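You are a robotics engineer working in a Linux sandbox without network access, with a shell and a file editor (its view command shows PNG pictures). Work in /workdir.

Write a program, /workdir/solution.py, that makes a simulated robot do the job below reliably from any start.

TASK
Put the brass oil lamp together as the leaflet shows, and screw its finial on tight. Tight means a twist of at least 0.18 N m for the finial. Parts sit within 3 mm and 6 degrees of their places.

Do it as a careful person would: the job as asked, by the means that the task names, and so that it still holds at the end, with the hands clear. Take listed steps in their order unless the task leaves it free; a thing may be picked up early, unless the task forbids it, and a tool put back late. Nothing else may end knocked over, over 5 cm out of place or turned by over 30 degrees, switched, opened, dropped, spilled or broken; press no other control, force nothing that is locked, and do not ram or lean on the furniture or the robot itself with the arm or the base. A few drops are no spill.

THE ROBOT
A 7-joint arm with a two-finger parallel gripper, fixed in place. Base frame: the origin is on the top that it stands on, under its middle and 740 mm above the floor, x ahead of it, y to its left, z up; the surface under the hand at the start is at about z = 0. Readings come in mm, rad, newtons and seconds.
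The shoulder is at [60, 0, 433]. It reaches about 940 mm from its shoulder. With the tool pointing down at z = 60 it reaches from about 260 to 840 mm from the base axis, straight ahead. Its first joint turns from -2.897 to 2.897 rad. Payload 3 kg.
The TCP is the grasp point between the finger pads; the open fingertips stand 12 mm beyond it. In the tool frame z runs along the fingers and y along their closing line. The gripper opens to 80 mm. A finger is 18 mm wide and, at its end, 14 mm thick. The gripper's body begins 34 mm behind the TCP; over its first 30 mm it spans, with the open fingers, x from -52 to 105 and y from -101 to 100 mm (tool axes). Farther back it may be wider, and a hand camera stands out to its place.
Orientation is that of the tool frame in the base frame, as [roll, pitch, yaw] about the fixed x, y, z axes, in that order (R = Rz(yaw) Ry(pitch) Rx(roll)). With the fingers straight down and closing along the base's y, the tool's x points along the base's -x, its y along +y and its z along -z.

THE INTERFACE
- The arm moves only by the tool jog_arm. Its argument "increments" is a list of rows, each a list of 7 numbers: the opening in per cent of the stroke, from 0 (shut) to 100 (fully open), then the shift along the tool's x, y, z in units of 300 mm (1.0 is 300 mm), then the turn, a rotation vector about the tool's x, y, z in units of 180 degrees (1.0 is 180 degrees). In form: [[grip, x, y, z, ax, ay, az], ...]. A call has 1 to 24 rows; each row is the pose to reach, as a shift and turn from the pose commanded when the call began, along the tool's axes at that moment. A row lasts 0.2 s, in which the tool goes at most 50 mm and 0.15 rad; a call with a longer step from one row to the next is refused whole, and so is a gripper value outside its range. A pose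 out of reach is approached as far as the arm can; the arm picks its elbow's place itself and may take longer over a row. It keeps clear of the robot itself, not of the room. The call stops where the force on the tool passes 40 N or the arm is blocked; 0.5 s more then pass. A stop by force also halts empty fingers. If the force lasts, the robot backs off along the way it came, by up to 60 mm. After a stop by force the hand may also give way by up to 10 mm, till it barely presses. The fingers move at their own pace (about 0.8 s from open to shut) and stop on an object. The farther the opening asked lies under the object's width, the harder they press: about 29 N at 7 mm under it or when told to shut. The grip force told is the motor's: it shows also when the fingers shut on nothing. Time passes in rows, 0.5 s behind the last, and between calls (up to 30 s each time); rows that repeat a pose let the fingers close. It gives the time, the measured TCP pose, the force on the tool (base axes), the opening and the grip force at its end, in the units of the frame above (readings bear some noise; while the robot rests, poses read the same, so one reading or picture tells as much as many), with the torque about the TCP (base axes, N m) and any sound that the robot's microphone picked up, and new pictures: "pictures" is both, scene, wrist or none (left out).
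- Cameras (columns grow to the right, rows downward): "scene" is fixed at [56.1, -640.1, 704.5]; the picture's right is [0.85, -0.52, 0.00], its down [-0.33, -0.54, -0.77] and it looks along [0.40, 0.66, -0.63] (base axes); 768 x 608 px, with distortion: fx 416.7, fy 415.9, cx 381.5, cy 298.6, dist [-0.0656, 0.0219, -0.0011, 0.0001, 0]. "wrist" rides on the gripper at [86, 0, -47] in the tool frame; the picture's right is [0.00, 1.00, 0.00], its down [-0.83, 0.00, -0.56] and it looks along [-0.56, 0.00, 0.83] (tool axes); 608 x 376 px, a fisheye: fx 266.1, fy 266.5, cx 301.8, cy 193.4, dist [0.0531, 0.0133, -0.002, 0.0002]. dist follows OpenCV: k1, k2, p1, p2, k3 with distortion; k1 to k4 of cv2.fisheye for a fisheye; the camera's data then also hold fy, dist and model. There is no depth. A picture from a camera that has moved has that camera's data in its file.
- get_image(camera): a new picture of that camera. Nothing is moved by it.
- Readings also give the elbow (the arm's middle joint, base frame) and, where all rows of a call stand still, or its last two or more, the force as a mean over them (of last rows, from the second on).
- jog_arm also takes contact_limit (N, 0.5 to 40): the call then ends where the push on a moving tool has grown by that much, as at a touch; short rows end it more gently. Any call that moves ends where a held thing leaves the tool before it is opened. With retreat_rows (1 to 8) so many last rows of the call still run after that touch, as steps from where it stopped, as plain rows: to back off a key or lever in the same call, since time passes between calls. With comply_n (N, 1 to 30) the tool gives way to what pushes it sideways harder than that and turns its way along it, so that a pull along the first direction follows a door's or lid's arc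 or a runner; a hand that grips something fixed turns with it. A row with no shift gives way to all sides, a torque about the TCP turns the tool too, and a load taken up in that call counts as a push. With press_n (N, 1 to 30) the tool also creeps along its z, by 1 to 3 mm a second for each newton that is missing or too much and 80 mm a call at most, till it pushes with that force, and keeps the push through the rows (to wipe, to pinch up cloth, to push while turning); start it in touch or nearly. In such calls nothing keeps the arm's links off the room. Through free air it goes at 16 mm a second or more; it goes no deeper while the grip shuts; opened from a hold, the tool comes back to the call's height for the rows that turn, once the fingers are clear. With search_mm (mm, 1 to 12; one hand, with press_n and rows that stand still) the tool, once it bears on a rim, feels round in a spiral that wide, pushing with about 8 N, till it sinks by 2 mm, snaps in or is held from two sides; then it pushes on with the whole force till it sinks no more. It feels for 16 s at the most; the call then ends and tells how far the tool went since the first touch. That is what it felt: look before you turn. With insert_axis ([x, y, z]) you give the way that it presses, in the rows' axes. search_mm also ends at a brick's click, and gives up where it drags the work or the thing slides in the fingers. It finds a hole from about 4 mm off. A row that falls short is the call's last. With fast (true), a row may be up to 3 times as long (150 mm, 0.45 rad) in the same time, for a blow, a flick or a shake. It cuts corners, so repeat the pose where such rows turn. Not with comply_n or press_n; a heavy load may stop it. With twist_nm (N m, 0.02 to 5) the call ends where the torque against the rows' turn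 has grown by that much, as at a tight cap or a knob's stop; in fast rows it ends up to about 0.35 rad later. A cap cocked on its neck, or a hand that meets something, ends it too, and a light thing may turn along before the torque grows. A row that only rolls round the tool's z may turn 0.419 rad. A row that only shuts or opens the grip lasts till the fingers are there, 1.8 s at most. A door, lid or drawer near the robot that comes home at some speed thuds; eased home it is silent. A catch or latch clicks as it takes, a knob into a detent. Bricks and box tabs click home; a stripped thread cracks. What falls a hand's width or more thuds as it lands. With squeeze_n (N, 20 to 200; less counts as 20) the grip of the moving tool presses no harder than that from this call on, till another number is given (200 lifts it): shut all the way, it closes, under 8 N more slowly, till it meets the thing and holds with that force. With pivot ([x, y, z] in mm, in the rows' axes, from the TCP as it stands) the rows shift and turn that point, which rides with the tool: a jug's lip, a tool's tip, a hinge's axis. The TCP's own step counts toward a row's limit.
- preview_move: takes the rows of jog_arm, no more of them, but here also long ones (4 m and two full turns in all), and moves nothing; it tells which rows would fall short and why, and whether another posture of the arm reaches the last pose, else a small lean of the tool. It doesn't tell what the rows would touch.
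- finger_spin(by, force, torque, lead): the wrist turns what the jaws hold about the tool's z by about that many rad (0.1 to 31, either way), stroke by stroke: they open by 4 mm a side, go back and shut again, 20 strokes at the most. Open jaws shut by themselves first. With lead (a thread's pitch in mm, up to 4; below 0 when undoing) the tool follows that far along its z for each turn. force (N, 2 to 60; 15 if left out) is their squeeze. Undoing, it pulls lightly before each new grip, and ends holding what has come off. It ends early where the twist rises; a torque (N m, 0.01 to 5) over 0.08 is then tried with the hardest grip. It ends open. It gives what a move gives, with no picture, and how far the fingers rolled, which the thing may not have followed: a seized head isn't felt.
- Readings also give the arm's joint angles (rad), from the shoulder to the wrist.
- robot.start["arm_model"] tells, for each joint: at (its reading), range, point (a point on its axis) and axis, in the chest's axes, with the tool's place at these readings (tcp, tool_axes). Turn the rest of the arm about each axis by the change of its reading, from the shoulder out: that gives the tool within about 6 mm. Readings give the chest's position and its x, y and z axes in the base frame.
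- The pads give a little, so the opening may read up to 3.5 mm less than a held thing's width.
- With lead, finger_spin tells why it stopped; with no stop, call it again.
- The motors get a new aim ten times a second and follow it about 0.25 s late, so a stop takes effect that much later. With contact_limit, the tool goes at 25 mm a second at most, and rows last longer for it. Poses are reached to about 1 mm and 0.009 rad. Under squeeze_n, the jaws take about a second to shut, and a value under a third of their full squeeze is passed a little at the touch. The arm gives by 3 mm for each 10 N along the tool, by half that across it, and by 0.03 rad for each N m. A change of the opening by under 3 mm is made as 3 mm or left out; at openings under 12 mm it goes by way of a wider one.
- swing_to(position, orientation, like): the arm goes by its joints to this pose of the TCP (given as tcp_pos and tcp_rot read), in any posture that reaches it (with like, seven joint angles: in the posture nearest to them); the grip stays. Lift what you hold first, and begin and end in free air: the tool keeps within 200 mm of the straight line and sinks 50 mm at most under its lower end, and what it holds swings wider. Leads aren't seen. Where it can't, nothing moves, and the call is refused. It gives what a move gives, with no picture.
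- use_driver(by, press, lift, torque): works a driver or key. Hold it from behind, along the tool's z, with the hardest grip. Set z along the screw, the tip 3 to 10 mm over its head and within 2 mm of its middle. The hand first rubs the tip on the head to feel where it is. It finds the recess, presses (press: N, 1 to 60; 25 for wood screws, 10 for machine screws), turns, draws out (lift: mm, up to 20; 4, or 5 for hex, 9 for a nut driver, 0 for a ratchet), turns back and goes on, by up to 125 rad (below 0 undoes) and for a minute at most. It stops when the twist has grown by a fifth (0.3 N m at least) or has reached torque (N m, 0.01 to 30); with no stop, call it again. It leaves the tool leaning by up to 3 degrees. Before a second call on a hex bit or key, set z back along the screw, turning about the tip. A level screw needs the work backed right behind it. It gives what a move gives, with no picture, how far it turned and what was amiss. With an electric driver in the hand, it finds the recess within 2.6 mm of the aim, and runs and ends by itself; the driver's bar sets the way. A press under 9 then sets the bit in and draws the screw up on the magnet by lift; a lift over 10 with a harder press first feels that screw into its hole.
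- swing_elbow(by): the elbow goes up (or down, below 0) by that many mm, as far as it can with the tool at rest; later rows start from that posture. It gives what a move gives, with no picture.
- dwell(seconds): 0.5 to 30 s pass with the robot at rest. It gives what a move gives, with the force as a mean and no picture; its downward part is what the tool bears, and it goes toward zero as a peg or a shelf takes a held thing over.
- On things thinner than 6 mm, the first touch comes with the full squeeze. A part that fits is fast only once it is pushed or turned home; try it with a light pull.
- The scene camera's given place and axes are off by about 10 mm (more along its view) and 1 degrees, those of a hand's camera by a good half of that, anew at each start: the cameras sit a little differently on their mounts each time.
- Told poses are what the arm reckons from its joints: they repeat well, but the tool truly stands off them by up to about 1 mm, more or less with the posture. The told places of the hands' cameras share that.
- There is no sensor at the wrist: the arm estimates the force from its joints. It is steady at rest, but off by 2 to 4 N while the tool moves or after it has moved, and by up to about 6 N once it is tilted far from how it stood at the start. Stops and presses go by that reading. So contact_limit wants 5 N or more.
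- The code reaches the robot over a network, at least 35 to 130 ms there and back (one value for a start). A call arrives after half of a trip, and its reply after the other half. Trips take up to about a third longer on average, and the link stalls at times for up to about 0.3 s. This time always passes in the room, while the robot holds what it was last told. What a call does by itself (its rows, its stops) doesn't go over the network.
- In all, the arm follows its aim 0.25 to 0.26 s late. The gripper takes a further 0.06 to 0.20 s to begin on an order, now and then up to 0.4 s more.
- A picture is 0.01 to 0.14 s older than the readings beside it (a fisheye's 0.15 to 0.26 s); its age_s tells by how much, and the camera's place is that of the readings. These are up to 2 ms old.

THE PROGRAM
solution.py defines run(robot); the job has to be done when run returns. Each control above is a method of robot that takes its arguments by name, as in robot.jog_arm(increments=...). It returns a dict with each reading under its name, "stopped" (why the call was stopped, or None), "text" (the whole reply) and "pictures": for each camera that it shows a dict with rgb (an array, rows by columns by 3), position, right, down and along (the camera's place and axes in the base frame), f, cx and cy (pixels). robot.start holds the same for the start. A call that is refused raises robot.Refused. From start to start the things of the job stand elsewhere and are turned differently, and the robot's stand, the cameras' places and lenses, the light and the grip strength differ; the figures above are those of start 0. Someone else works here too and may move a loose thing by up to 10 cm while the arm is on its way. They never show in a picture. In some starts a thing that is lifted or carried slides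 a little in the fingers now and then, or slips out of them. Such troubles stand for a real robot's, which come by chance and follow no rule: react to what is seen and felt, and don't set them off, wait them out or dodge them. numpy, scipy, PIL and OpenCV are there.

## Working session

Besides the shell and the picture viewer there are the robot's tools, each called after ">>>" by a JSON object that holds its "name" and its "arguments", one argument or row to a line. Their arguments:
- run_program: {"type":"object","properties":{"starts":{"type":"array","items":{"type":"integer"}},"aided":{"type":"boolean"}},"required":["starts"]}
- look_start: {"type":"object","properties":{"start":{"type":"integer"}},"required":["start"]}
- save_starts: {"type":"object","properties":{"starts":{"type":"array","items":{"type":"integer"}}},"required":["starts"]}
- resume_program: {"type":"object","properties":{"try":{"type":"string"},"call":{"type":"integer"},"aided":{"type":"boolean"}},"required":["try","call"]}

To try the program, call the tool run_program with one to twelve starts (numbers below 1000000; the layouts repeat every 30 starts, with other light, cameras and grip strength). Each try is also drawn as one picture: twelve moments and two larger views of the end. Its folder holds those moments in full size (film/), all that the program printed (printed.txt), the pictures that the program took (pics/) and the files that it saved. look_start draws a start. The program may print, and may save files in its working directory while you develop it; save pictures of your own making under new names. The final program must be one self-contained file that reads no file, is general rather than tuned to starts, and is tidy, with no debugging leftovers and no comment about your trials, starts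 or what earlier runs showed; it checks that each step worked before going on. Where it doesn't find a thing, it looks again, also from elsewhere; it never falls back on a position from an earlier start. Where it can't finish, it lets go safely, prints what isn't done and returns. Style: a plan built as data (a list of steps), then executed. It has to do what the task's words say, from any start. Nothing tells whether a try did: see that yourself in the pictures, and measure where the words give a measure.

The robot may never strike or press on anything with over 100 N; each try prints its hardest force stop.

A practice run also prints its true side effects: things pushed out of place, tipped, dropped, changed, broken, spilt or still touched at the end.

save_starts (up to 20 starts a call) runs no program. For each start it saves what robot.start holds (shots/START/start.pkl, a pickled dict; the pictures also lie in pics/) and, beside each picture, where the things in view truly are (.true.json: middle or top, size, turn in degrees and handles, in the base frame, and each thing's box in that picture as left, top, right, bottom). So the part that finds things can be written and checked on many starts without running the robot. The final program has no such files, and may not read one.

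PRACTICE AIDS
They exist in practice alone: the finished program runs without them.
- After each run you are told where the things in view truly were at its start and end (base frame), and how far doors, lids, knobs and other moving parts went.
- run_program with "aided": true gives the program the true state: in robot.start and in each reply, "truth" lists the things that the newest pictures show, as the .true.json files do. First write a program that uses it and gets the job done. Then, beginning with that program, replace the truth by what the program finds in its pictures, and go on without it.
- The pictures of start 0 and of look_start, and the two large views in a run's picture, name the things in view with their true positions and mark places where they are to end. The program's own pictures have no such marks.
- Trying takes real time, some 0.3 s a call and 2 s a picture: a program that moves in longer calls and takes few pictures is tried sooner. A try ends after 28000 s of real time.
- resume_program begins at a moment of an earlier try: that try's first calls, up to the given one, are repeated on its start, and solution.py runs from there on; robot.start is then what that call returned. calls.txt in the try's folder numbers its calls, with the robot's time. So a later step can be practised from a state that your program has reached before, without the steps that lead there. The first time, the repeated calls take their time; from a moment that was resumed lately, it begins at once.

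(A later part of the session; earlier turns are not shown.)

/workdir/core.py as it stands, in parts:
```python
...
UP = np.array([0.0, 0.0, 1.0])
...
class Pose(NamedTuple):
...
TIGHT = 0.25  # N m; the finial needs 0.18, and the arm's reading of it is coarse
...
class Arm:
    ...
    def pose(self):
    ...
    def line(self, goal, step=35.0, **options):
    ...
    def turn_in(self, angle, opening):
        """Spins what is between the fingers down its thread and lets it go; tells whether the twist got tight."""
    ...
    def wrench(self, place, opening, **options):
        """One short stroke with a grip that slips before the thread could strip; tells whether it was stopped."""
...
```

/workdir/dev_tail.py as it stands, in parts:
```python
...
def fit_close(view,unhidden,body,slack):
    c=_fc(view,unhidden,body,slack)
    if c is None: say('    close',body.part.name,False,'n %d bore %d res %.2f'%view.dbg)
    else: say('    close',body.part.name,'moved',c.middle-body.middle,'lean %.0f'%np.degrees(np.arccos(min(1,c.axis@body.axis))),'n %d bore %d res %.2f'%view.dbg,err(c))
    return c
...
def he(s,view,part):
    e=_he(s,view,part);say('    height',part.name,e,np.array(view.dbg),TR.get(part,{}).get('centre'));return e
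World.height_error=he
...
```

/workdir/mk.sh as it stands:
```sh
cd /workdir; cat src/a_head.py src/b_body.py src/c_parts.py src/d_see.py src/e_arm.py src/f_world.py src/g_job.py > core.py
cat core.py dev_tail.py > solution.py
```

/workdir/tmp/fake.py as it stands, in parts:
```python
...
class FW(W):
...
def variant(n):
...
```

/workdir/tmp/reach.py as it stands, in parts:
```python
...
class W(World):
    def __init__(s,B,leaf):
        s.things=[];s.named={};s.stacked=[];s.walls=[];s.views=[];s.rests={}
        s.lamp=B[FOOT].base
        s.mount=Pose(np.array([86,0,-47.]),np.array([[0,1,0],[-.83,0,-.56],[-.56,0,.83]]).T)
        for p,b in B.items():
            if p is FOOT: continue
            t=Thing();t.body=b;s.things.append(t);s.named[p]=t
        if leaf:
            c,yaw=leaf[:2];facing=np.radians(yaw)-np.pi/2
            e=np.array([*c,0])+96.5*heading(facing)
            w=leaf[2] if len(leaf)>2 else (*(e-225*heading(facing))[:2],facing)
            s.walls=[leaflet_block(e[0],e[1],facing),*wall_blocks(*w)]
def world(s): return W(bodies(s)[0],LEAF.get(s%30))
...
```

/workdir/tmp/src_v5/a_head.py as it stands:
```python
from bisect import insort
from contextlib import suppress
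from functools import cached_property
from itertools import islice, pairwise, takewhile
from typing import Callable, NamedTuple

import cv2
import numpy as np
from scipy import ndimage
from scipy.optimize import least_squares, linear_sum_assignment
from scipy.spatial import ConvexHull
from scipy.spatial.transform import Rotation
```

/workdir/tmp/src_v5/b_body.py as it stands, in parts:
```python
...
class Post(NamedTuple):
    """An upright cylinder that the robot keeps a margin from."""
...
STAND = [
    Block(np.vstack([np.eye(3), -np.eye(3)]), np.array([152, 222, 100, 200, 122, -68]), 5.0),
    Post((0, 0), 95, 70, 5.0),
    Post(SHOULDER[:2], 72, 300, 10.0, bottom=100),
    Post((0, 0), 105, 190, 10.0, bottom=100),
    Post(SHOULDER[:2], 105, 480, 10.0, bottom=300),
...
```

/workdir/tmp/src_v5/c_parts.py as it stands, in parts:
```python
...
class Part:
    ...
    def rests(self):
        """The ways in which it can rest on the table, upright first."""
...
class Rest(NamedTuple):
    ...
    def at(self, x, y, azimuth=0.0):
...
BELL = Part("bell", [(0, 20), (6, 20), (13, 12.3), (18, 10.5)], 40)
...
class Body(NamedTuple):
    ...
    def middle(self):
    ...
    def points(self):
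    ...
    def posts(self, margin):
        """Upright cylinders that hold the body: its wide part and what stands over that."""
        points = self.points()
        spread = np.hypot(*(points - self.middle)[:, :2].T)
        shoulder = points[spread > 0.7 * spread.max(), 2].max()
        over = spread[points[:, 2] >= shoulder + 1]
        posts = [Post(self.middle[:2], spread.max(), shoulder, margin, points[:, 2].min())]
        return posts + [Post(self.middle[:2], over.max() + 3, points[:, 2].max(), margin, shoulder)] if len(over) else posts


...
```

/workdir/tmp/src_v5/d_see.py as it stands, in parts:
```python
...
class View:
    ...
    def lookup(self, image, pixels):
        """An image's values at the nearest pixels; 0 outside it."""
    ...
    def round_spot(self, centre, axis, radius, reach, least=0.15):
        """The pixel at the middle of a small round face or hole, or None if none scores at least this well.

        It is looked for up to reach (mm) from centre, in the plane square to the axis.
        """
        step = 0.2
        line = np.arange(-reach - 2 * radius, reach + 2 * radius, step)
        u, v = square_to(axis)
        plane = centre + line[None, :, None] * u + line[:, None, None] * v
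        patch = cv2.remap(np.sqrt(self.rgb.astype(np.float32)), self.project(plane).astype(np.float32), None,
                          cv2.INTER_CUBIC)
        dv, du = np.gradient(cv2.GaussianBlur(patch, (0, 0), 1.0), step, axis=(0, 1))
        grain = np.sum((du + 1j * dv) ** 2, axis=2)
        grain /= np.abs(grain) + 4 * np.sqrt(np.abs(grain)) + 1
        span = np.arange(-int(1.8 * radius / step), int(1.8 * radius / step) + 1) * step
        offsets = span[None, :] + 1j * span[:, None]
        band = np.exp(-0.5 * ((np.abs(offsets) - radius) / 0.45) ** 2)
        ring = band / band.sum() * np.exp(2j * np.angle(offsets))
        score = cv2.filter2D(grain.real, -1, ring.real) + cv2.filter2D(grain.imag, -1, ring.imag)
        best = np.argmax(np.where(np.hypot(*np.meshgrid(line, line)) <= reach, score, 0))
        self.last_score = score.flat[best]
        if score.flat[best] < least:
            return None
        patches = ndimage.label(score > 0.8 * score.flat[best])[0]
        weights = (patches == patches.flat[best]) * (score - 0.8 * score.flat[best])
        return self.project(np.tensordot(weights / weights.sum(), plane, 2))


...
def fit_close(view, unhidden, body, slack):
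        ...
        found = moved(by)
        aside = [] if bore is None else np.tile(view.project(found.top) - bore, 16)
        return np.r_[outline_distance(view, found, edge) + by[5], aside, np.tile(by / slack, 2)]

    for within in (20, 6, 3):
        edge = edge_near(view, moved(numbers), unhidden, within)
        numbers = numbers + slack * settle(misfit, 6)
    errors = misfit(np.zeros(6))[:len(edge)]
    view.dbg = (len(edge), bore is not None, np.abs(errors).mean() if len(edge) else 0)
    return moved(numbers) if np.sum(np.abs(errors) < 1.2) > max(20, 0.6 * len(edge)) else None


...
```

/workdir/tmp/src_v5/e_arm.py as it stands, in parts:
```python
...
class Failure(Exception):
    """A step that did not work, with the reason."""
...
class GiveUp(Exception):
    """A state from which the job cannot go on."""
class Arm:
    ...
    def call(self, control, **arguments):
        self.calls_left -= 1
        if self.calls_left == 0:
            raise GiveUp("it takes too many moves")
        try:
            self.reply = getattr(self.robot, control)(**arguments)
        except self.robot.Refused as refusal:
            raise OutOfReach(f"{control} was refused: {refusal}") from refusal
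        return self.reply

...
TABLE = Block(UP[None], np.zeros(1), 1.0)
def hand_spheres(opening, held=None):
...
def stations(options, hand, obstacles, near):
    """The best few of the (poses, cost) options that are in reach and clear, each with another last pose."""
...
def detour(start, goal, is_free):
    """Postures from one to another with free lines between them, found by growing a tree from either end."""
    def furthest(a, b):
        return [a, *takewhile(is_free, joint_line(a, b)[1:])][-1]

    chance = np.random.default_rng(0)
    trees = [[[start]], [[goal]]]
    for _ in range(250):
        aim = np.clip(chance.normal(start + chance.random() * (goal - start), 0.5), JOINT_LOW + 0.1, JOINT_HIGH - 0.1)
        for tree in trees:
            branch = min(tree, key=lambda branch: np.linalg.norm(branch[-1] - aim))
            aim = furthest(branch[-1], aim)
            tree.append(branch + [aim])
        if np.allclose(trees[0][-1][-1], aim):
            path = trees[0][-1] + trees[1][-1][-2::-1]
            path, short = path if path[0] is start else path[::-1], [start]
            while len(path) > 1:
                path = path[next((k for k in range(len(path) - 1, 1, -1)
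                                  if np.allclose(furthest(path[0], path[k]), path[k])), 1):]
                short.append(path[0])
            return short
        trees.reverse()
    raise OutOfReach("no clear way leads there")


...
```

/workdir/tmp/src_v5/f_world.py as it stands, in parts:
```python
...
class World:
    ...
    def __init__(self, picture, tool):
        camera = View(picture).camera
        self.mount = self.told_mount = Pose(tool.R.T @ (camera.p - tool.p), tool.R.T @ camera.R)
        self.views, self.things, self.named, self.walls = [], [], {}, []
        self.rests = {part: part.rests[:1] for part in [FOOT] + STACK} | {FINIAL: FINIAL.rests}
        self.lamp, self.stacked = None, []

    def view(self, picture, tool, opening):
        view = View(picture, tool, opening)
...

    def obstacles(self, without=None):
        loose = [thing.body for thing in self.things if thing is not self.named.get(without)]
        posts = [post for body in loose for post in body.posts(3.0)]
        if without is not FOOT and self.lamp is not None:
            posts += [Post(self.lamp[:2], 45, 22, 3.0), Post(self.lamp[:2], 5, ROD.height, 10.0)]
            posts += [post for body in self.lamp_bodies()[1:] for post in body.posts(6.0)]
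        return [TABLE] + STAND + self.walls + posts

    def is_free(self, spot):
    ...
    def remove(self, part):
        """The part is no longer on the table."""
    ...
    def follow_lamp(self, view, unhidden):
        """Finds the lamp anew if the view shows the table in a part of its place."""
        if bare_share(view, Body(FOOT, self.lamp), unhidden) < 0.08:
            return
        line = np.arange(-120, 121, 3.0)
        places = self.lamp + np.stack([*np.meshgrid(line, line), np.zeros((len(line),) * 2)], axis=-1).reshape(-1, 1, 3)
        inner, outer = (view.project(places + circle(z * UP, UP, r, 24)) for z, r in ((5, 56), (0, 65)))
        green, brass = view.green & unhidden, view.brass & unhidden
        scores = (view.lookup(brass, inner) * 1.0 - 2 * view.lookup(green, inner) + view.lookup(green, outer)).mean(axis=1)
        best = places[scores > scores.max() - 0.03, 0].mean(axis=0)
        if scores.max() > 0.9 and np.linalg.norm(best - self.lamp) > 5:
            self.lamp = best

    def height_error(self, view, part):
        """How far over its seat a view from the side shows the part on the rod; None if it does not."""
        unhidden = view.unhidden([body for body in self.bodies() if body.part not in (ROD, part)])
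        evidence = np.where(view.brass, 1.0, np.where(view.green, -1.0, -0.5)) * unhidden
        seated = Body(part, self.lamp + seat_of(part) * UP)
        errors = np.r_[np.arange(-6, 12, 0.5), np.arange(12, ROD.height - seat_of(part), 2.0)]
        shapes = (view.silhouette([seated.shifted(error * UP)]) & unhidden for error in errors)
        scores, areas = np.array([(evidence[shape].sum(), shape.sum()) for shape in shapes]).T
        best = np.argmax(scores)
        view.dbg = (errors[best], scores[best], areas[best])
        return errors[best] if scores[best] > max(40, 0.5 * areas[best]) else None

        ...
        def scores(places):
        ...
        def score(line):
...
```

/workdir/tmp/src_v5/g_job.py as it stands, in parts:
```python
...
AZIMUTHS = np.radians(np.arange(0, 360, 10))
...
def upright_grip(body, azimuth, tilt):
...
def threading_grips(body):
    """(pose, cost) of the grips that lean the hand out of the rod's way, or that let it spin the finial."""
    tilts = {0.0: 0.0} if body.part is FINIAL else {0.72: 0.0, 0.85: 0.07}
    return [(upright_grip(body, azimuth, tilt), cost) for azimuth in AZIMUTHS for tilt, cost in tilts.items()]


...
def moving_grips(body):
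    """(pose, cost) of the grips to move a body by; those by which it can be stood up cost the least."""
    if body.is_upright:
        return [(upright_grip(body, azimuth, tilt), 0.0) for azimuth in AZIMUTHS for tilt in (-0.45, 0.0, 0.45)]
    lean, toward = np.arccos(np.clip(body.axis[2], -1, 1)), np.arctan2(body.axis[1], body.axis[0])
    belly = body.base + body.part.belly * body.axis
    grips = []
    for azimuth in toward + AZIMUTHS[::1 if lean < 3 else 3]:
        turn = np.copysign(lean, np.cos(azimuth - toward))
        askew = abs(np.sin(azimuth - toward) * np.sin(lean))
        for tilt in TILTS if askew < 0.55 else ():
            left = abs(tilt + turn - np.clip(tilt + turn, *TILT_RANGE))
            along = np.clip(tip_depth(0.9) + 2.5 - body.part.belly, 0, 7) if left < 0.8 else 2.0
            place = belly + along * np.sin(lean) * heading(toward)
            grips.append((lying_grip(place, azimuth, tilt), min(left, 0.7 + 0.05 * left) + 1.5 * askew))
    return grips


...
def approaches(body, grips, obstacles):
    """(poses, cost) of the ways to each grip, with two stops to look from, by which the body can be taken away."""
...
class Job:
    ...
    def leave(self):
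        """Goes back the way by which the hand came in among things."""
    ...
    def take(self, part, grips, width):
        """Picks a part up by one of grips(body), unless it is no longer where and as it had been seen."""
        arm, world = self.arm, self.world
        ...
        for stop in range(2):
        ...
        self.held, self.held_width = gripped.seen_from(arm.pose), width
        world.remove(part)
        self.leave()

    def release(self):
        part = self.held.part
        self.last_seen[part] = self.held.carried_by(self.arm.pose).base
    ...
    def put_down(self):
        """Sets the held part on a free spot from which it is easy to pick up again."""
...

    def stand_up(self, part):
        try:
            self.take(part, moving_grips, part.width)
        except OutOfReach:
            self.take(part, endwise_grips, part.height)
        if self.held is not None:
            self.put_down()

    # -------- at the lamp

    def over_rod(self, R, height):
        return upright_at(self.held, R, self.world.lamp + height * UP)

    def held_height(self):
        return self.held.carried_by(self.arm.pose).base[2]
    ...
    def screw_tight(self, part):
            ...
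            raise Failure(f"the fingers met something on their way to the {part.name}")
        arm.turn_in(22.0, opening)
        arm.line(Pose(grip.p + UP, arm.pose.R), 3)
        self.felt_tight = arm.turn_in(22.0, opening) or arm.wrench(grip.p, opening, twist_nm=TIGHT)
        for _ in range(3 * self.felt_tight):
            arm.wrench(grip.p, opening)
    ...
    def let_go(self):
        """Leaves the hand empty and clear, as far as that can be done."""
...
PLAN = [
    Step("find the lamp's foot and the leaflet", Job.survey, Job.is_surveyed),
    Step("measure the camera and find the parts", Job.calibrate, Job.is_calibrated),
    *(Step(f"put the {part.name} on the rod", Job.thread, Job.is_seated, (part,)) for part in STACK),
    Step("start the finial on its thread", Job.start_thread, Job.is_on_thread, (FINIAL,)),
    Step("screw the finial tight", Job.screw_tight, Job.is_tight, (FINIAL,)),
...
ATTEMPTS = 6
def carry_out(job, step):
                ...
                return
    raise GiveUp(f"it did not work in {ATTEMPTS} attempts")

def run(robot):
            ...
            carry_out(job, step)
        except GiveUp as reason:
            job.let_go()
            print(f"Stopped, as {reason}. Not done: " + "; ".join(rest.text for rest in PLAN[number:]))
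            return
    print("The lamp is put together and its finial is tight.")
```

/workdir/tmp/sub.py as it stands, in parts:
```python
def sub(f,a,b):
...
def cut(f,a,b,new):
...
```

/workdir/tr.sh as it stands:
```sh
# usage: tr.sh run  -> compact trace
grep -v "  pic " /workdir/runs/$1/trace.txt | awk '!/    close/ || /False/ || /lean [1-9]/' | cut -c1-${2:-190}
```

```bash
cd /workdir && cat tmp/sub.py && python3 - <<'EOF'
import sys; sys.path.insert(0,'tmp')
from sub import *
sub('e_arm.py','''    chance = np.random.default_rng(0)
    trees = [[[start]], [[goal]]]
    for _ in range(250):
''','''    chance = np.random.default_rng()
    trees = [[[start]], [[goal]]]
    for _ in range(1000):
''')
sub('f_world.py','''        self.lamp, self.stacked = None, []
''','''        self.lamp, self.stacked = None, []
        self.caution = 1.0
''')
sub('f_world.py','''    def obstacles(self, without=None):
''','''    def obstacles(self, without=None):
        """What the robot keeps off, but for one part; the margins round the stand and the brass go by the caution."""
''')
sub('f_world.py','''        return [TABLE] + STAND + self.walls + posts
''','''        return [TABLE] + self.walls + [o._replace(margin=o.margin * self.caution) for o in STAND + posts]
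''')
sub('g_job.py','''        return [(upright_grip(body, azimuth, tilt), 0.0) for azimuth in AZIMUTHS for tilt in (-0.45, 0.0, 0.45)]
''','''        tilts = {-0.45: 0.0, 0.0: 0.0, 0.45: 0.0, 0.65: 0.05}
        return [(upright_grip(body, azimuth, tilt), cost) for azimuth in AZIMUTHS + 0.09 for tilt, cost in tilts.items()]
''')
sub('g_job.py','''        world.remove(part)
        self.leave()

    def release''','''        world.remove(part)
        world.caution = 1.0
        self.leave()

    def release''')
cut('g_job.py','    def stand_up(self, part):','    # -------- at the lamp','''    def stand_up(self, part):
        """Sets a part down where it is handy; if there is no way to pick it up, the margins shrink for the next try."""
        for grips, width in ((moving_grips, part.width), (endwise_grips, part.height)):
            with suppress(OutOfReach):
                self.take(part, grips, width)
                break
        else:
            if self.world.caution < 0.5:
                raise Failure(f"there is no room to pick the {part.name} up")
            self.world.caution -= 0.33
        if self.held is not None:
            self.put_down()

''')
EOF
sed -i 's/s.things=\[\];s.named={}/s.caution=1.0;s.things=[];s.named={}/' tmp/reach.py; sh mk.sh; sed -n '/def fetch/,/at the lamp/p' src/g_job.py
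cat > tmp/t122d.py <<'EOF'
import sys; sys.path.insert(0,'/workdir'); sys.path.insert(0,'/workdir/tmp')
from fake import *
B,leaf=variant(2)
def f(xy):
    B[BELL]=BELL.rests[0].at(*xy)
    w=FW(B,leaf)
    b=B[BELL];hand=hand_spheres(BELL.width+BELL.play)
    q0=np.array([0.2,0.6,0.7,2.5,-1.2,0.7,-3.2])
    for k,c in enumerate((1,.67,.34)):
        w.caution=c;obs=w.obstacles(BELL)
        for g in (threading_grips,moving_grips):
            st=stations(approaches(b,g(b),obs),hand,obs,q0)
            if st: return '%s%d:%-2d'%(g.__name__[0],k,len(st))
    return '  -  '
from multiprocessing import Pool
xs=range(156,200,6)
print('   ',*['%5d'%x for x in xs])
with Pool(2) as P:
  for y in range(135,215,10):
    print(y,*P.map(f,[(x,y) for x in xs]),flush=True)
EOF
OMP_NUM_THREADS=1 python3 tmp/t122d.py
```

```text
def sub(f,a,b):
    f='/workdir/src/'+f;s=open(f).read();assert s.count(a)==1,(f,a,s.count(a));open(f,'w').write(s.replace(a,b))
def cut(f,a,b,new):
    f='/workdir/src/'+f;s=open(f).read();i=s.index(a);j=s.index(b,i) if b else len(s);open(f,'w').write(s[:i]+new+s[j:])
    def fetch(self, part):
        """Gets a part into the hand, upright; it is first stood up or moved if it cannot be gripped so."""
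        if self.held is not None:
            self.put_down()
        for _ in range(8):
            if not self.find(part).is_upright:
                self.stand_up(part)
                continue
            try:
                self.take(part, threading_grips, part.width)
            except OutOfReach:
                self.stand_up(part)
            if self.held is not None:
                return
        raise Failure(f"the {part.name} could not be picked up")

    def stand_up(self, part):
        """Sets a part down where it is handy; if there is no way to pick it up, the margins shrink for the next try."""
        for grips, width in ((moving_grips, part.width), (endwise_grips, part.height)):
            with suppress(OutOfReach):
                self.take(part, grips, width)
                break
        else:
            if self.world.caution < 0.5:
                raise Failure(f"there is no room to pick the {part.name} up")
            self.world.caution -= 0.33
        if self.held is not None:
            self.put_down()

    # -------- at the lamp
      156   162   168   174   180   186   192   198
135 t0:1  t0:1  t0:4  t0:2  t0:4  t0:3  t0:2  m0:3 
145 m0:1  m0:1  t0:2  t0:1  t0:2  t0:1  t0:1  m0:1 
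155 m1:1  t1:1  t0:1  m0:1  t0:1  m0:1  m0:1  m2:2 
165 m2:1  t1:1  t0:1  m0:1  m0:1  m1:2  m2:1    -  
175 m1:1  t2:1  m0:1  m0:1  m0:1  m1:1    -     -  
185   -   t2:1  t2:1  t2:1  m2:1    -     -     -  
195 t2:1  t2:3  t2:1  m2:1  m2:1    -     -     -  
205 t1:1  t1:1    -     -     -   m2:1    -     -  
```

```bash
cd /workdir && for r in 120 121 123 124 125 127; do echo == $r; sh tr.sh 034_start$r 230 | grep "finger_spin\|wrench\|finial" | grep -v "close\|search" | tail -14; done
```

```text
== 120
 422.3 take finial moving_grips True q [ 1.   0.9 -0.6  1.9 -0.   0.2  1.1] tilt -0.52 gap 26.6 N 23.7
 438.9 put_down [('finial', array([442.2, 354.2,  22. ]), array([0., 0., 1.]))]
 456.5 take finial threading_grips True q [ 0.7  0.5  0.   2.3 -0.   0.4  0.7] tilt -0.00 gap 26.3 N 23.6
 496.8   ! finger_spin start_thread tcp [404.2 173.4 220. ] gap 41.4 F [-1.3, -0.5, 0.1]   6.004
 506.6     height finial 6.5 [   6.5 1156.  1249. ] [405.0, 174.0, 223.0]
 506.6 sits_at finial True real 668 q [ 0.   0.1  0.2  2.3  0.2  1.  -2.7]
 577.9   ! finger_spin screw_tight tcp [403.9 172.9 214.8] gap 41.4 F [-1.8, 0.2, -0.4]   20.071
 650.6   ! finger_spin screw_tight tcp [403.7 173.9 213.7] gap 41.4 F [-1.0, -1.0, -1.8]   12.689
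 659.4   wrench True (-85.0, 129.0) (-88.0, 129.0) [(-0.08, 0), (-0.07, 23), (-0.11, 24), (-0.03, 0)] q7 0.6
 667.3   wrench False (-88.0, 129.0) (-98.0, 128.0) [(-0.05, 0), (-0.07, 23), (0.05, 24), (-0.06, 0)] q7 0.6
 674.9   wrench False (-98.0, 128.0) (-98.0, 128.0) [(-0.17, 0), (-0.22, 24), (-0.04, 24), (-0.19, 0)] q7 0.6
 682.8   wrench False (-98.0, 128.0) (-99.0, 128.0) [(-0.11, 0), (-0.11, 24), (0.01, 24), (-0.1, 0)] q7 0.6
 691.7     height finial 0.5 [  0.5 948.  987. ] [405.0, 174.0, 218.0]
 691.7 sits_at finial True real 945 q [ 0.   0.1  0.2  2.3  0.2  1.  -2.7]
== 121
 436.8 take finial moving_grips True q [ 0.5  0.2  0.1  2.8  0.   0.6 -3.1] tilt -0.52 gap 28.1 N 38.6
 460.2 put_down [('finial', array([ 511.4, -111.4,   13.5]), array([0.2, 1. , 0. ]))]
 476.4 take finial moving_grips True q [-0.4  0.6  0.4  2.3 -1.3  1.2 -0.3] tilt 0.91 gap 26.2 N 38.2
 512.3 take finial threading_grips True q [-0.2  0.5 -0.   2.3  0.   0.4 -0.1] tilt 0.00 gap 26.2 N 37.8
 552.6   ! finger_spin start_thread tcp [406.3 127.2 218.2] gap 41.4 F [-2.9, 2.0, -0.1]   6.004
 561.1     height finial 4.5 [   4.5 1103.  1154. ] [406.0, 127.0, 223.0]
 561.1 sits_at finial True real 740 q [-0.1  0.1  0.2  2.4  0.2  1.  -2.8]
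 632.3   ! finger_spin screw_tight tcp [406.5 127.2 215.5] gap 41.4 F [-0.6, 4.2, 1.3]   20.246
 693.6   ! finger_spin screw_tight tcp [406.6 127.2 212.2] gap 41.4 F [-1.7, 4.0, 1.4] the twist at the wrist rose to the torque asked for  11.484
 702.6   wrench False (-54.0, 25.0) (-66.0, 25.0) [(-0.01, 0), (0.0, 33), (0.21, 33), (0.09, 0)] q7 0.7
 710.8   wrench False (-66.0, 25.0) (-70.0, 25.0) [(0.08, 0), (0.09, 32), (0.16, 34), (0.0, 0)] q7 0.7
 718.7   wrench False (-70.0, 25.0) (-86.0, 25.0) [(0.13, 0), (0.08, 33), (0.25, 34), (0.07, 0)] q7 0.7
 727.9     height finial -1.0 [ -1. 872. 926.] [406.0, 127.0, 218.0]
 727.9 sits_at finial True real 1005 q [-0.   0.1  0.2  2.4  0.2  1.  -2.8]
== 123
 506.9 take finial threading_grips True q [-0.8  0.5  0.   2.3  0.   0.4 -0.1] tilt -0.00 gap 26.4 N 22.1
 550.6   ! finger_spin start_thread tcp [ 142.7 -282.6  219.2] gap 41.3 F [-0.5, -0.2, 0.0]   6.004
 559.5     height finial 7.5 [   7.5 1184.5 1282. ] [143.0, -283.0, 223.0]
 559.5 sits_at finial True real 737 q [-1.6 -0.1  0.2  2.5  0.1  1.  -2.9]
 630.8   ! finger_spin screw_tight tcp [ 142.6 -283.   215.6] gap 41.7 F [-0.3, 0.9, 1.1]   20.246
 692.3   ! finger_spin screw_tight tcp [ 142.9 -283.   212.9] gap 41.5 F [-0.1, 1.4, -0.3]   12.252
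 703.2   wrench False (123.0, 101.0) (122.0, 101.0) [(0.17, 0), (0.2, 22), (0.18, 23), (0.13, 0)] q7 1.0
 754.3   ! finger_spin screw_tight tcp [ 142.6 -282.9  217.2] gap 41.5 F [-0.9, -0.2, 0.4] the twist at the wrist rose to the torque asked for  2.025
 768.7   ! finger_spin screw_tight tcp [ 141.9 -283.4  214.6] gap 41.5 F [0.9, -1.1, -0.8] the twist at the wrist rose to the torque asked for  0.017
 777.1   wrench False (105.0, 101.0) (105.0, 101.0) [(0.13, 0), (0.17, 22), (0.24, 22), (0.08, 0)] q7 0.5
 785.1   wrench False (105.0, 101.0) (104.0, 101.0) [(0.14, 0), (0.14, 22), (0.31, 22), (0.11, 0)] q7 0.5
 792.8   wrench False (104.0, 101.0) (104.0, 101.0) [(0.05, 0), (-0.01, 22), (0.32, 22), (0.15, 0)] q7 0.5
 802.1     height finial 1.0 [   1.  967. 1009.] [143.0, -283.0, 218.0]
 802.1 sits_at finial True real 1097 q [-1.6 -0.1  0.2  2.5  0.1  1.  -2.9]
== 124
 483.9 take finial moving_grips True q [ 0.2  0.9 -0.5  2.   1.8  0.  -1. ] tilt -0.52 gap 26.5 N 40.4
 517.4 take finial threading_grips True q [-0.1  0.4  0.   2.5 -0.   0.3 -0.1] tilt 0.01 gap 26.4 N 39.9
 558.0   ! finger_spin start_thread tcp [ 412.7 -227.2  219.2] gap 41.5 F [1.0, 0.3, 0.5]   6.004
 566.0     height finial 5.0 [   5. 1133. 1193.] [413.0, -227.0, 223.0]
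 566.0 sits_at finial True real 730 q [-1.2  0.1  0.3  2.4  0.3  0.9 -2.4]
 639.1   ! finger_spin screw_tight tcp [ 412.6 -227.5  214.3] gap 41.5 F [0.0, 0.7, 1.1]   19.897
 700.1   ! finger_spin screw_tight tcp [ 412.8 -227.9  213. ] gap 41.3 F [1.0, 0.8, 0.3] the twist at the wrist rose to the torque asked for  12.06
 709.8   wrench False (4.0, -98.0) (-14.0, -98.0) [(0.01, 0), (0.0, 31), (0.26, 33), (0.0, 0)] q7 1.1
 718.0   wrench False (-14.0, -98.0) (-15.0, -98.0) [(0.0, 0), (-0.02, 31), (0.44, 32), (0.11, 0)] q7 1.1
 726.3   wrench False (-15.0, -98.0) (-15.0, -98.0) [(0.01, 0), (-0.01, 32), (0.19, 32), (0.02, 0)] q7 1.1
 735.8     height finial 1.5 [   1.5  985.5 1044. ] [413.0, -227.0, 218.0]
 735.8 sits_at finial True real 978 q [-1.1  0.1  0.3  2.4  0.3  0.9 -2.4]
== 125
 428.0 take finial moving_grips True q [-0.1  0.7  0.1  2.1  0.   1.3  0.1] tilt 0.90 gap 28.1 N 35.9
 464.3 take finial threading_grips True q [-0.2  0.4 -0.   2.5  0.   0.3 -0. ] tilt -0.00 gap 26.4 N 36.0
 505.5   ! finger_spin start_thread tcp [410.7 189.4 219.5] gap 41.6 F [-1.0, -0.7, -0.6]   6.004
 514.6     height finial 4.5 [   4.5 1046.5 1165. ] [411.0, 189.0, 223.0]
 514.6 sits_at finial True real 695 q [ 0.1  0.1  0.2  2.3  0.2  1.  -2.7]
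 586.0   ! finger_spin screw_tight tcp [410.3 189.4 213.7] gap 41.9 F [1.0, -1.1, 0.2]   20.071
 656.6   ! finger_spin screw_tight tcp [410.3 189.  211.6] gap 41.6 F [0.2, -0.5, -0.3] the twist at the wrist rose to the torque asked for  11.554
 665.4   wrench False (-140.0, 158.0) (-166.0, 158.0) [(-0.04, 0), (-0.05, 36), (0.37, 36), (0.03, 0)] q7 0.5
 673.1   wrench False (-166.0, 158.0) (-171.0, 158.0) [(-0.01, 0), (-0.09, 36), (0.04, 36), (-0.04, 0)] q7 0.5
 680.8   wrench False (-171.0, 158.0) (-177.0, 158.0) [(-0.1, 0), (-0.14, 36), (0.1, 36), (0.04, 0)] q7 0.5
 689.7     height finial -1.5 [ -1.5 835.5 885. ] [411.0, 189.0, 218.0]
 689.7 sits_at finial True real 949 q [ 0.   0.1  0.3  2.3  0.2  1.  -2.6]
== 127
  82.5 put_down [('finial', array([503.5, 207.1,  10.1]), array([ 0.5,  0.8, -0.4])), ('bell', array([ 279. , -471.6,    9. ]), array([0., 0., 1.]))]
 470.2 take finial moving_grips False q [-0.8  0.7  0.8  2.6 -0.1 -0.1 -1.4] tilt -0.52 gap 42.9 N 0.1
 489.6 take finial moving_grips True q [ 0.9  1.1 -0.3  1.3 -0.1  1.6 -0.4] tilt 0.90 gap 26.9 N 19.7
 526.7 take finial threading_grips True q [ 0.3  0.5  0.   2.3 -0.   0.4  0. ] tilt 0.00 gap 26.2 N 20.3
 566.2   ! finger_spin start_thread tcp [393.7 -44.5 218. ] gap 41.3 F [-0.3, 0.4, -1.8]   6.004
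 574.8     height finial 6.5 [   6.5 1179.  1242. ] [393.0, -45.0, 223.0]
 574.8 sits_at finial True real 723 q [-0.3  0.  -0.   2.4  0.1  1.1 -2.9]
 647.3   ! finger_spin screw_tight tcp [393.  -44.9 214. ] gap 41.6 F [-1.3, 2.8, -3.0]   21.118
 708.1   ! finger_spin screw_tight tcp [394.1 -46.6 211.5] gap 41.3 F [-3.4, 2.1, -3.8] the twist at the wrist rose to the torque asked for  10.385
 716.6   wrench False (-131.0, -160.0) (-142.0, -160.0) [(0.1, 0), (0.17, 20), (0.0, 20), (-0.04, 0)] q7 0.7
 724.1   wrench False (-142.0, -160.0) (-143.0, -160.0) [(0.13, 0), (0.08, 20), (-0.01, 20), (0.06, 0)] q7 0.7
 731.9   wrench False (-143.0, -160.0) (-144.0, -160.0) [(0.16, 0), (0.06, 20), (0.03, 20), (-0.07, 0)] q7 0.7
 741.0     height finial 1.5 [   1.5  964.  1027. ] [393.0, -44.0, 218.0]
 741.0 sits_at finial True real 973 q [-0.5  0.   0.2  2.4  0.1  1.1 -2.8]
```

```bash
cd /workdir && python3 - <<'EOF'
import sys; sys.path.insert(0,'tmp')
from sub import *
sub('g_job.py','''        arm.turn_in(22.0, opening)
        arm.line(Pose(grip.p + UP, arm.pose.R), 3)
        self.felt_tight = arm.turn_in(22.0, opening) or arm.wrench(grip.p, opening, twist_nm=TIGHT)
''','''        for rise in (2.5, 0.5):
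            arm.turn_in(14.0, opening)
            arm.line(Pose(grip.p + rise * UP, arm.pose.R), 3)
        self.felt_tight = arm.turn_in(14.0, opening) or arm.wrench(grip.p, opening, twist_nm=TIGHT)
''')
sub('d_see.py','''        self.last_score = score.flat[best]
''','')
sub('d_see.py','''    view.dbg = (len(edge), bore is not None, np.abs(errors).mean() if len(edge) else 0)
''','')
sub('f_world.py','''        view.dbg = (errors[best], scores[best], areas[best])
''','')
s=open('dev_tail.py').read()
s=s.replace(",'n %d bore %d res %.2f'%view.dbg","").replace("np.array(view.dbg),","")
open('dev_tail.py','w').write(s)
EOF
sh mk.sh; awk 'length>120{print FILENAME": "FNR": "length}' src/*; head -c 1500 runs/034_start120/calls.txt; tail -8 runs/034_start120/calls.txt | cut -c1-300; cat mk.sh
python3 - <<'EOF'
import ast,re,collections
src=open('/workdir/core.py').read();t=ast.parse(src)
names=collections.Counter(re.findall(r'\w+',src))
for n in ast.walk(t):
    if isinstance(n,(ast.FunctionDef,ast.ClassDef)) and names[n.name]<2: print('unused def',n.name)
    if isinstance(n,(ast.Import,ast.ImportFrom)):
        for a in n.names:
            if names[(a.asname or a.name)]<2: print('unused import',a.name)
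    if isinstance(n,ast.Attribute) and isinstance(n.ctx,ast.Store) and names[n.attr]<2: print('unused attr',n.attr)
for n in t.body:
    if isinstance(n,ast.Assign):
        for g in n.targets:
            if isinstance(g,ast.Name) and names[g.id]<2: print('unused const',g.id)
for f in ast.walk(t):
    if isinstance(f,ast.FunctionDef):
        st={x.id for x in ast.walk(f) if isinstance(x,ast.Name) and isinstance(x.ctx,ast.Store)}|{a.arg for a in f.args.args}
        ld={x.id for x in ast.walk(f) if isinstance(x,ast.Name) and isinstance(x.ctx,ast.Load)}
        u=st-ld-{'_','self'}
        if u: print('unused local',f.name,u)
EOF
```

```text
src/c_parts.py: 130: 124
src/f_world.py: 125: 123
src/g_job.py: 36: 121
1 1.5 s jog_arm
2 3.1 s swing_to
3 3.9 s jog_arm
4 6.5 s swing_to
5 7.3 s jog_arm
6 10.1 s swing_to
7 10.9 s jog_arm
8 17.1 s swing_to
9 17.9 s jog_arm
10 20.7 s swing_to
11 21.5 s jog_arm
12 24.2 s swing_to
13 25.0 s jog_arm
14 34.8 s jog_arm
15 37.5 s swing_to
16 39.0 s swing_to
17 39.1 s preview_move
18 39.9 s jog_arm
19 41.7 s jog_arm
20 42.5 s jog_arm
21 45.1 s jog_arm
22 47.0 s jog_arm
23 47.9 s jog_arm
24 50.8 s jog_arm
25 52.2 s swing_to
26 53.6 s swing_to
27 53.7 s preview_move
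28 54.5 s jog_arm
29 56.5 s jog_arm
30 58.1 s jog_arm
31 61.3 s jog_arm
32 66.1 s jog_arm
33 67.3 s jog_arm
34 69.5 s jog_arm
35 70.7 s jog_arm
36 74.8 s swing_to
37 76.4 s swing_to
38 77.2 s jog_arm
39 81.2 s jog_arm
40 94.8 s swing_to
41 94.8 s preview_move
42 95.6 s jog_arm
43 97.6 s jog_arm
44 98.4 s jog_arm
45 101.3 s jog_arm
46 102.5 s jog_arm
47 103.3 s jog_arm
48 106.5 s jog_arm
49 111.4 s swing_to
50 111.5 s preview_move
51 112.3 s jog_arm
52 114.6 s jog_arm
53 116.2 s jog_arm
54 119.2 s jog_arm
55 124.2 s jog_arm
56 125.6 s jog_arm
57 127.8 s jog_arm
58 129.2 s jog_arm
59 133.4 s swing_to
60 134.8 s swing_to
61 135.6 s jog_arm
62 139.9 s jog_arm
63 145.4 s swing_to
64 145.5 s preview_move
65 146.3 s jog_arm
66 148.3 s jog_arm
67 149.1 s jog_arm
68 151.8 s jog_arm
69 153.2 s jog_arm
70 154.0 s jog_arm
71 156.9 s jog_arm
72 160.1 s swing_to
73 160.2 s preview_move
74 161.8 s jog_arm
75 163.7 s jog_arm
76 165.3 s jog_arm
77 168.5 s jog_arm
78 173.3 s jog_arm
79 174.5 s jog_arm
80 176.7 273 679.0 s jog_arm
274 680.8 s jog_arm
275 682.0 s jog_arm
276 682.8 s jog_arm
277 684.2 s jog_arm
278 685.6 s jog_arm
279 690.9 s swing_to
280 691.7 s jog_arm
cd /workdir; cat src/a_head.py src/b_body.py src/c_parts.py src/d_see.py src/e_arm.py src/f_world.py src/g_job.py > core.py
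cat core.py dev_tail.py > solution.py
```

```bash
cd /workdir && python3 - <<'EOF'
import sys; sys.path.insert(0,'tmp')
from sub import *
sub('a_head.py','from bisect import insort\n','''"""Puts the brass oil lamp together and screws its finial tight.

The wrist camera finds the parts by fitting their turned outlines to the brass that it sees against the table.
Each part is gripped with the hand leaning out of the rod's way, measured in the fingers, lowered over the rod
and let go; a look from the side checks that it sits in its place. The finial is stood up, spun down its thread
and tightened by feel. PLAN, at the end, lists the steps with their checks. Lengths are in mm, angles in rad.
"""
from bisect import insort
''')
sub('c_parts.py','''        return posts + [Post(self.middle[:2], over.max() + 3, points[:, 2].max(), margin, shoulder)] if len(over) else posts
''','''        if len(over):
            posts.append(Post(self.middle[:2], over.max() + 3, points[:, 2].max(), margin, shoulder))
        return posts
''')
sub('f_world.py','''        scores = (view.lookup(brass, inner) * 1.0 - 2 * view.lookup(green, inner) + view.lookup(green, outer)).mean(axis=1)
''','''        scores = np.mean(view.lookup(brass, inner) - 2.0 * view.lookup(green, inner) + view.lookup(green, outer), 1)
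''')
sub('g_job.py','''        return [(upright_grip(body, azimuth, tilt), cost) for azimuth in AZIMUTHS + 0.09 for tilt, cost in tilts.items()]
''','''        return [(upright_grip(body, azimuth, tilt), tilts[tilt]) for azimuth in AZIMUTHS + 0.09 for tilt in tilts]
''')
sub('g_job.py','''    return [(upright_grip(body, azimuth, tilt), cost) for azimuth in AZIMUTHS for tilt, cost in tilts.items()]
''','''    return [(upright_grip(body, azimuth, tilt), tilts[tilt]) for azimuth in AZIMUTHS for tilt in tilts]
''')
sub('g_job.py','''        except GiveUp as reason:
            job.let_go()
            print(f"Stopped, as {reason}. Not done: " + "; ".join(rest.text for rest in PLAN[number:]))
''','''        except Exception as reason:
            print(f"Stopped: {reason}. Not done: " + "; ".join(rest.text for rest in PLAN[number:]))
            job.let_go()
''')
sub('g_job.py','''raise GiveUp(f"it did not work in {ATTEMPTS} attempts")''','''raise GiveUp(f"a step did not work in {ATTEMPTS} attempts")''')
sub('e_arm.py','''"it takes too many moves"''','''"the job takes too many moves"''')
EOF
sh mk.sh; awk 'length>120{print FILENAME": "FNR": "length}' src/*; OMP_NUM_THREADS=1 timeout 560 python3 tmp/fake.py $(seq 0 29)
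```

```text
0 ok fim swings 41 det  len 55 27s 
1 ok fim fim swings 45 det  len 66 27s 
2 ok fim swings 45 det +++ len 67 21s 
3 ok fim swings 44 det  len 63 25s 
4 ok fim swings 50 det  len 54 18s 
5 ok fim swings 42 det  len 55 26s 
6 ok fim fie fim swings 49 det  len 61 22s 
7 ok fim swings 47 det  len 66 14s 
8 ok fim swings 54 det ++ len 52 19s 
9 ok fim fim swings 49 det  len 52 28s 
10 ok fim swings 64 det  len 43 20s 
11 ok fim fim swings 51 det  len 61 19s 
12 ok fim swings 49 det ++ len 56 17s 
13 ok fim fim swings 48 det  len 58 22s 
14 ok fim swings 68 det  len 46 18s 
15 ok fim swings 46 det  len 49 22s 
16 ok fim swings 45 det  len 50 22s 
17 ok fim fim swings 54 det +++ len 64 26s 
18 ok dim fim swings 47 det  len 48 25s 
19 ok fim swings 51 det +++ len 49 30s 
20 ok fim swings 53 det  len 48 20s 
21 ok fim swings 44 det  len 51 15s 
22 ok fim fie fim swings 56 det + len 51 34s 
23 ok fim fim swings 57 det ++++ len 69 25s 
24 ok fim swings 51 det +++ len 51 23s 
25 ok fim swings 45 det  len 53 19s 
26 ok fim fim swings 43 det ++ len 66 20s 
27 ok fim swings 47 det ++ len 57 22s 
28 ok fim swings 44 det  len 52 21s 
29 ok fim swings 51 det  len 54 24s 
```

```bash
cd /workdir && cp core.py solution.py && cp -r src tmp/src_v6 && python3 -c "import solution"
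```

```text
(no output)
```

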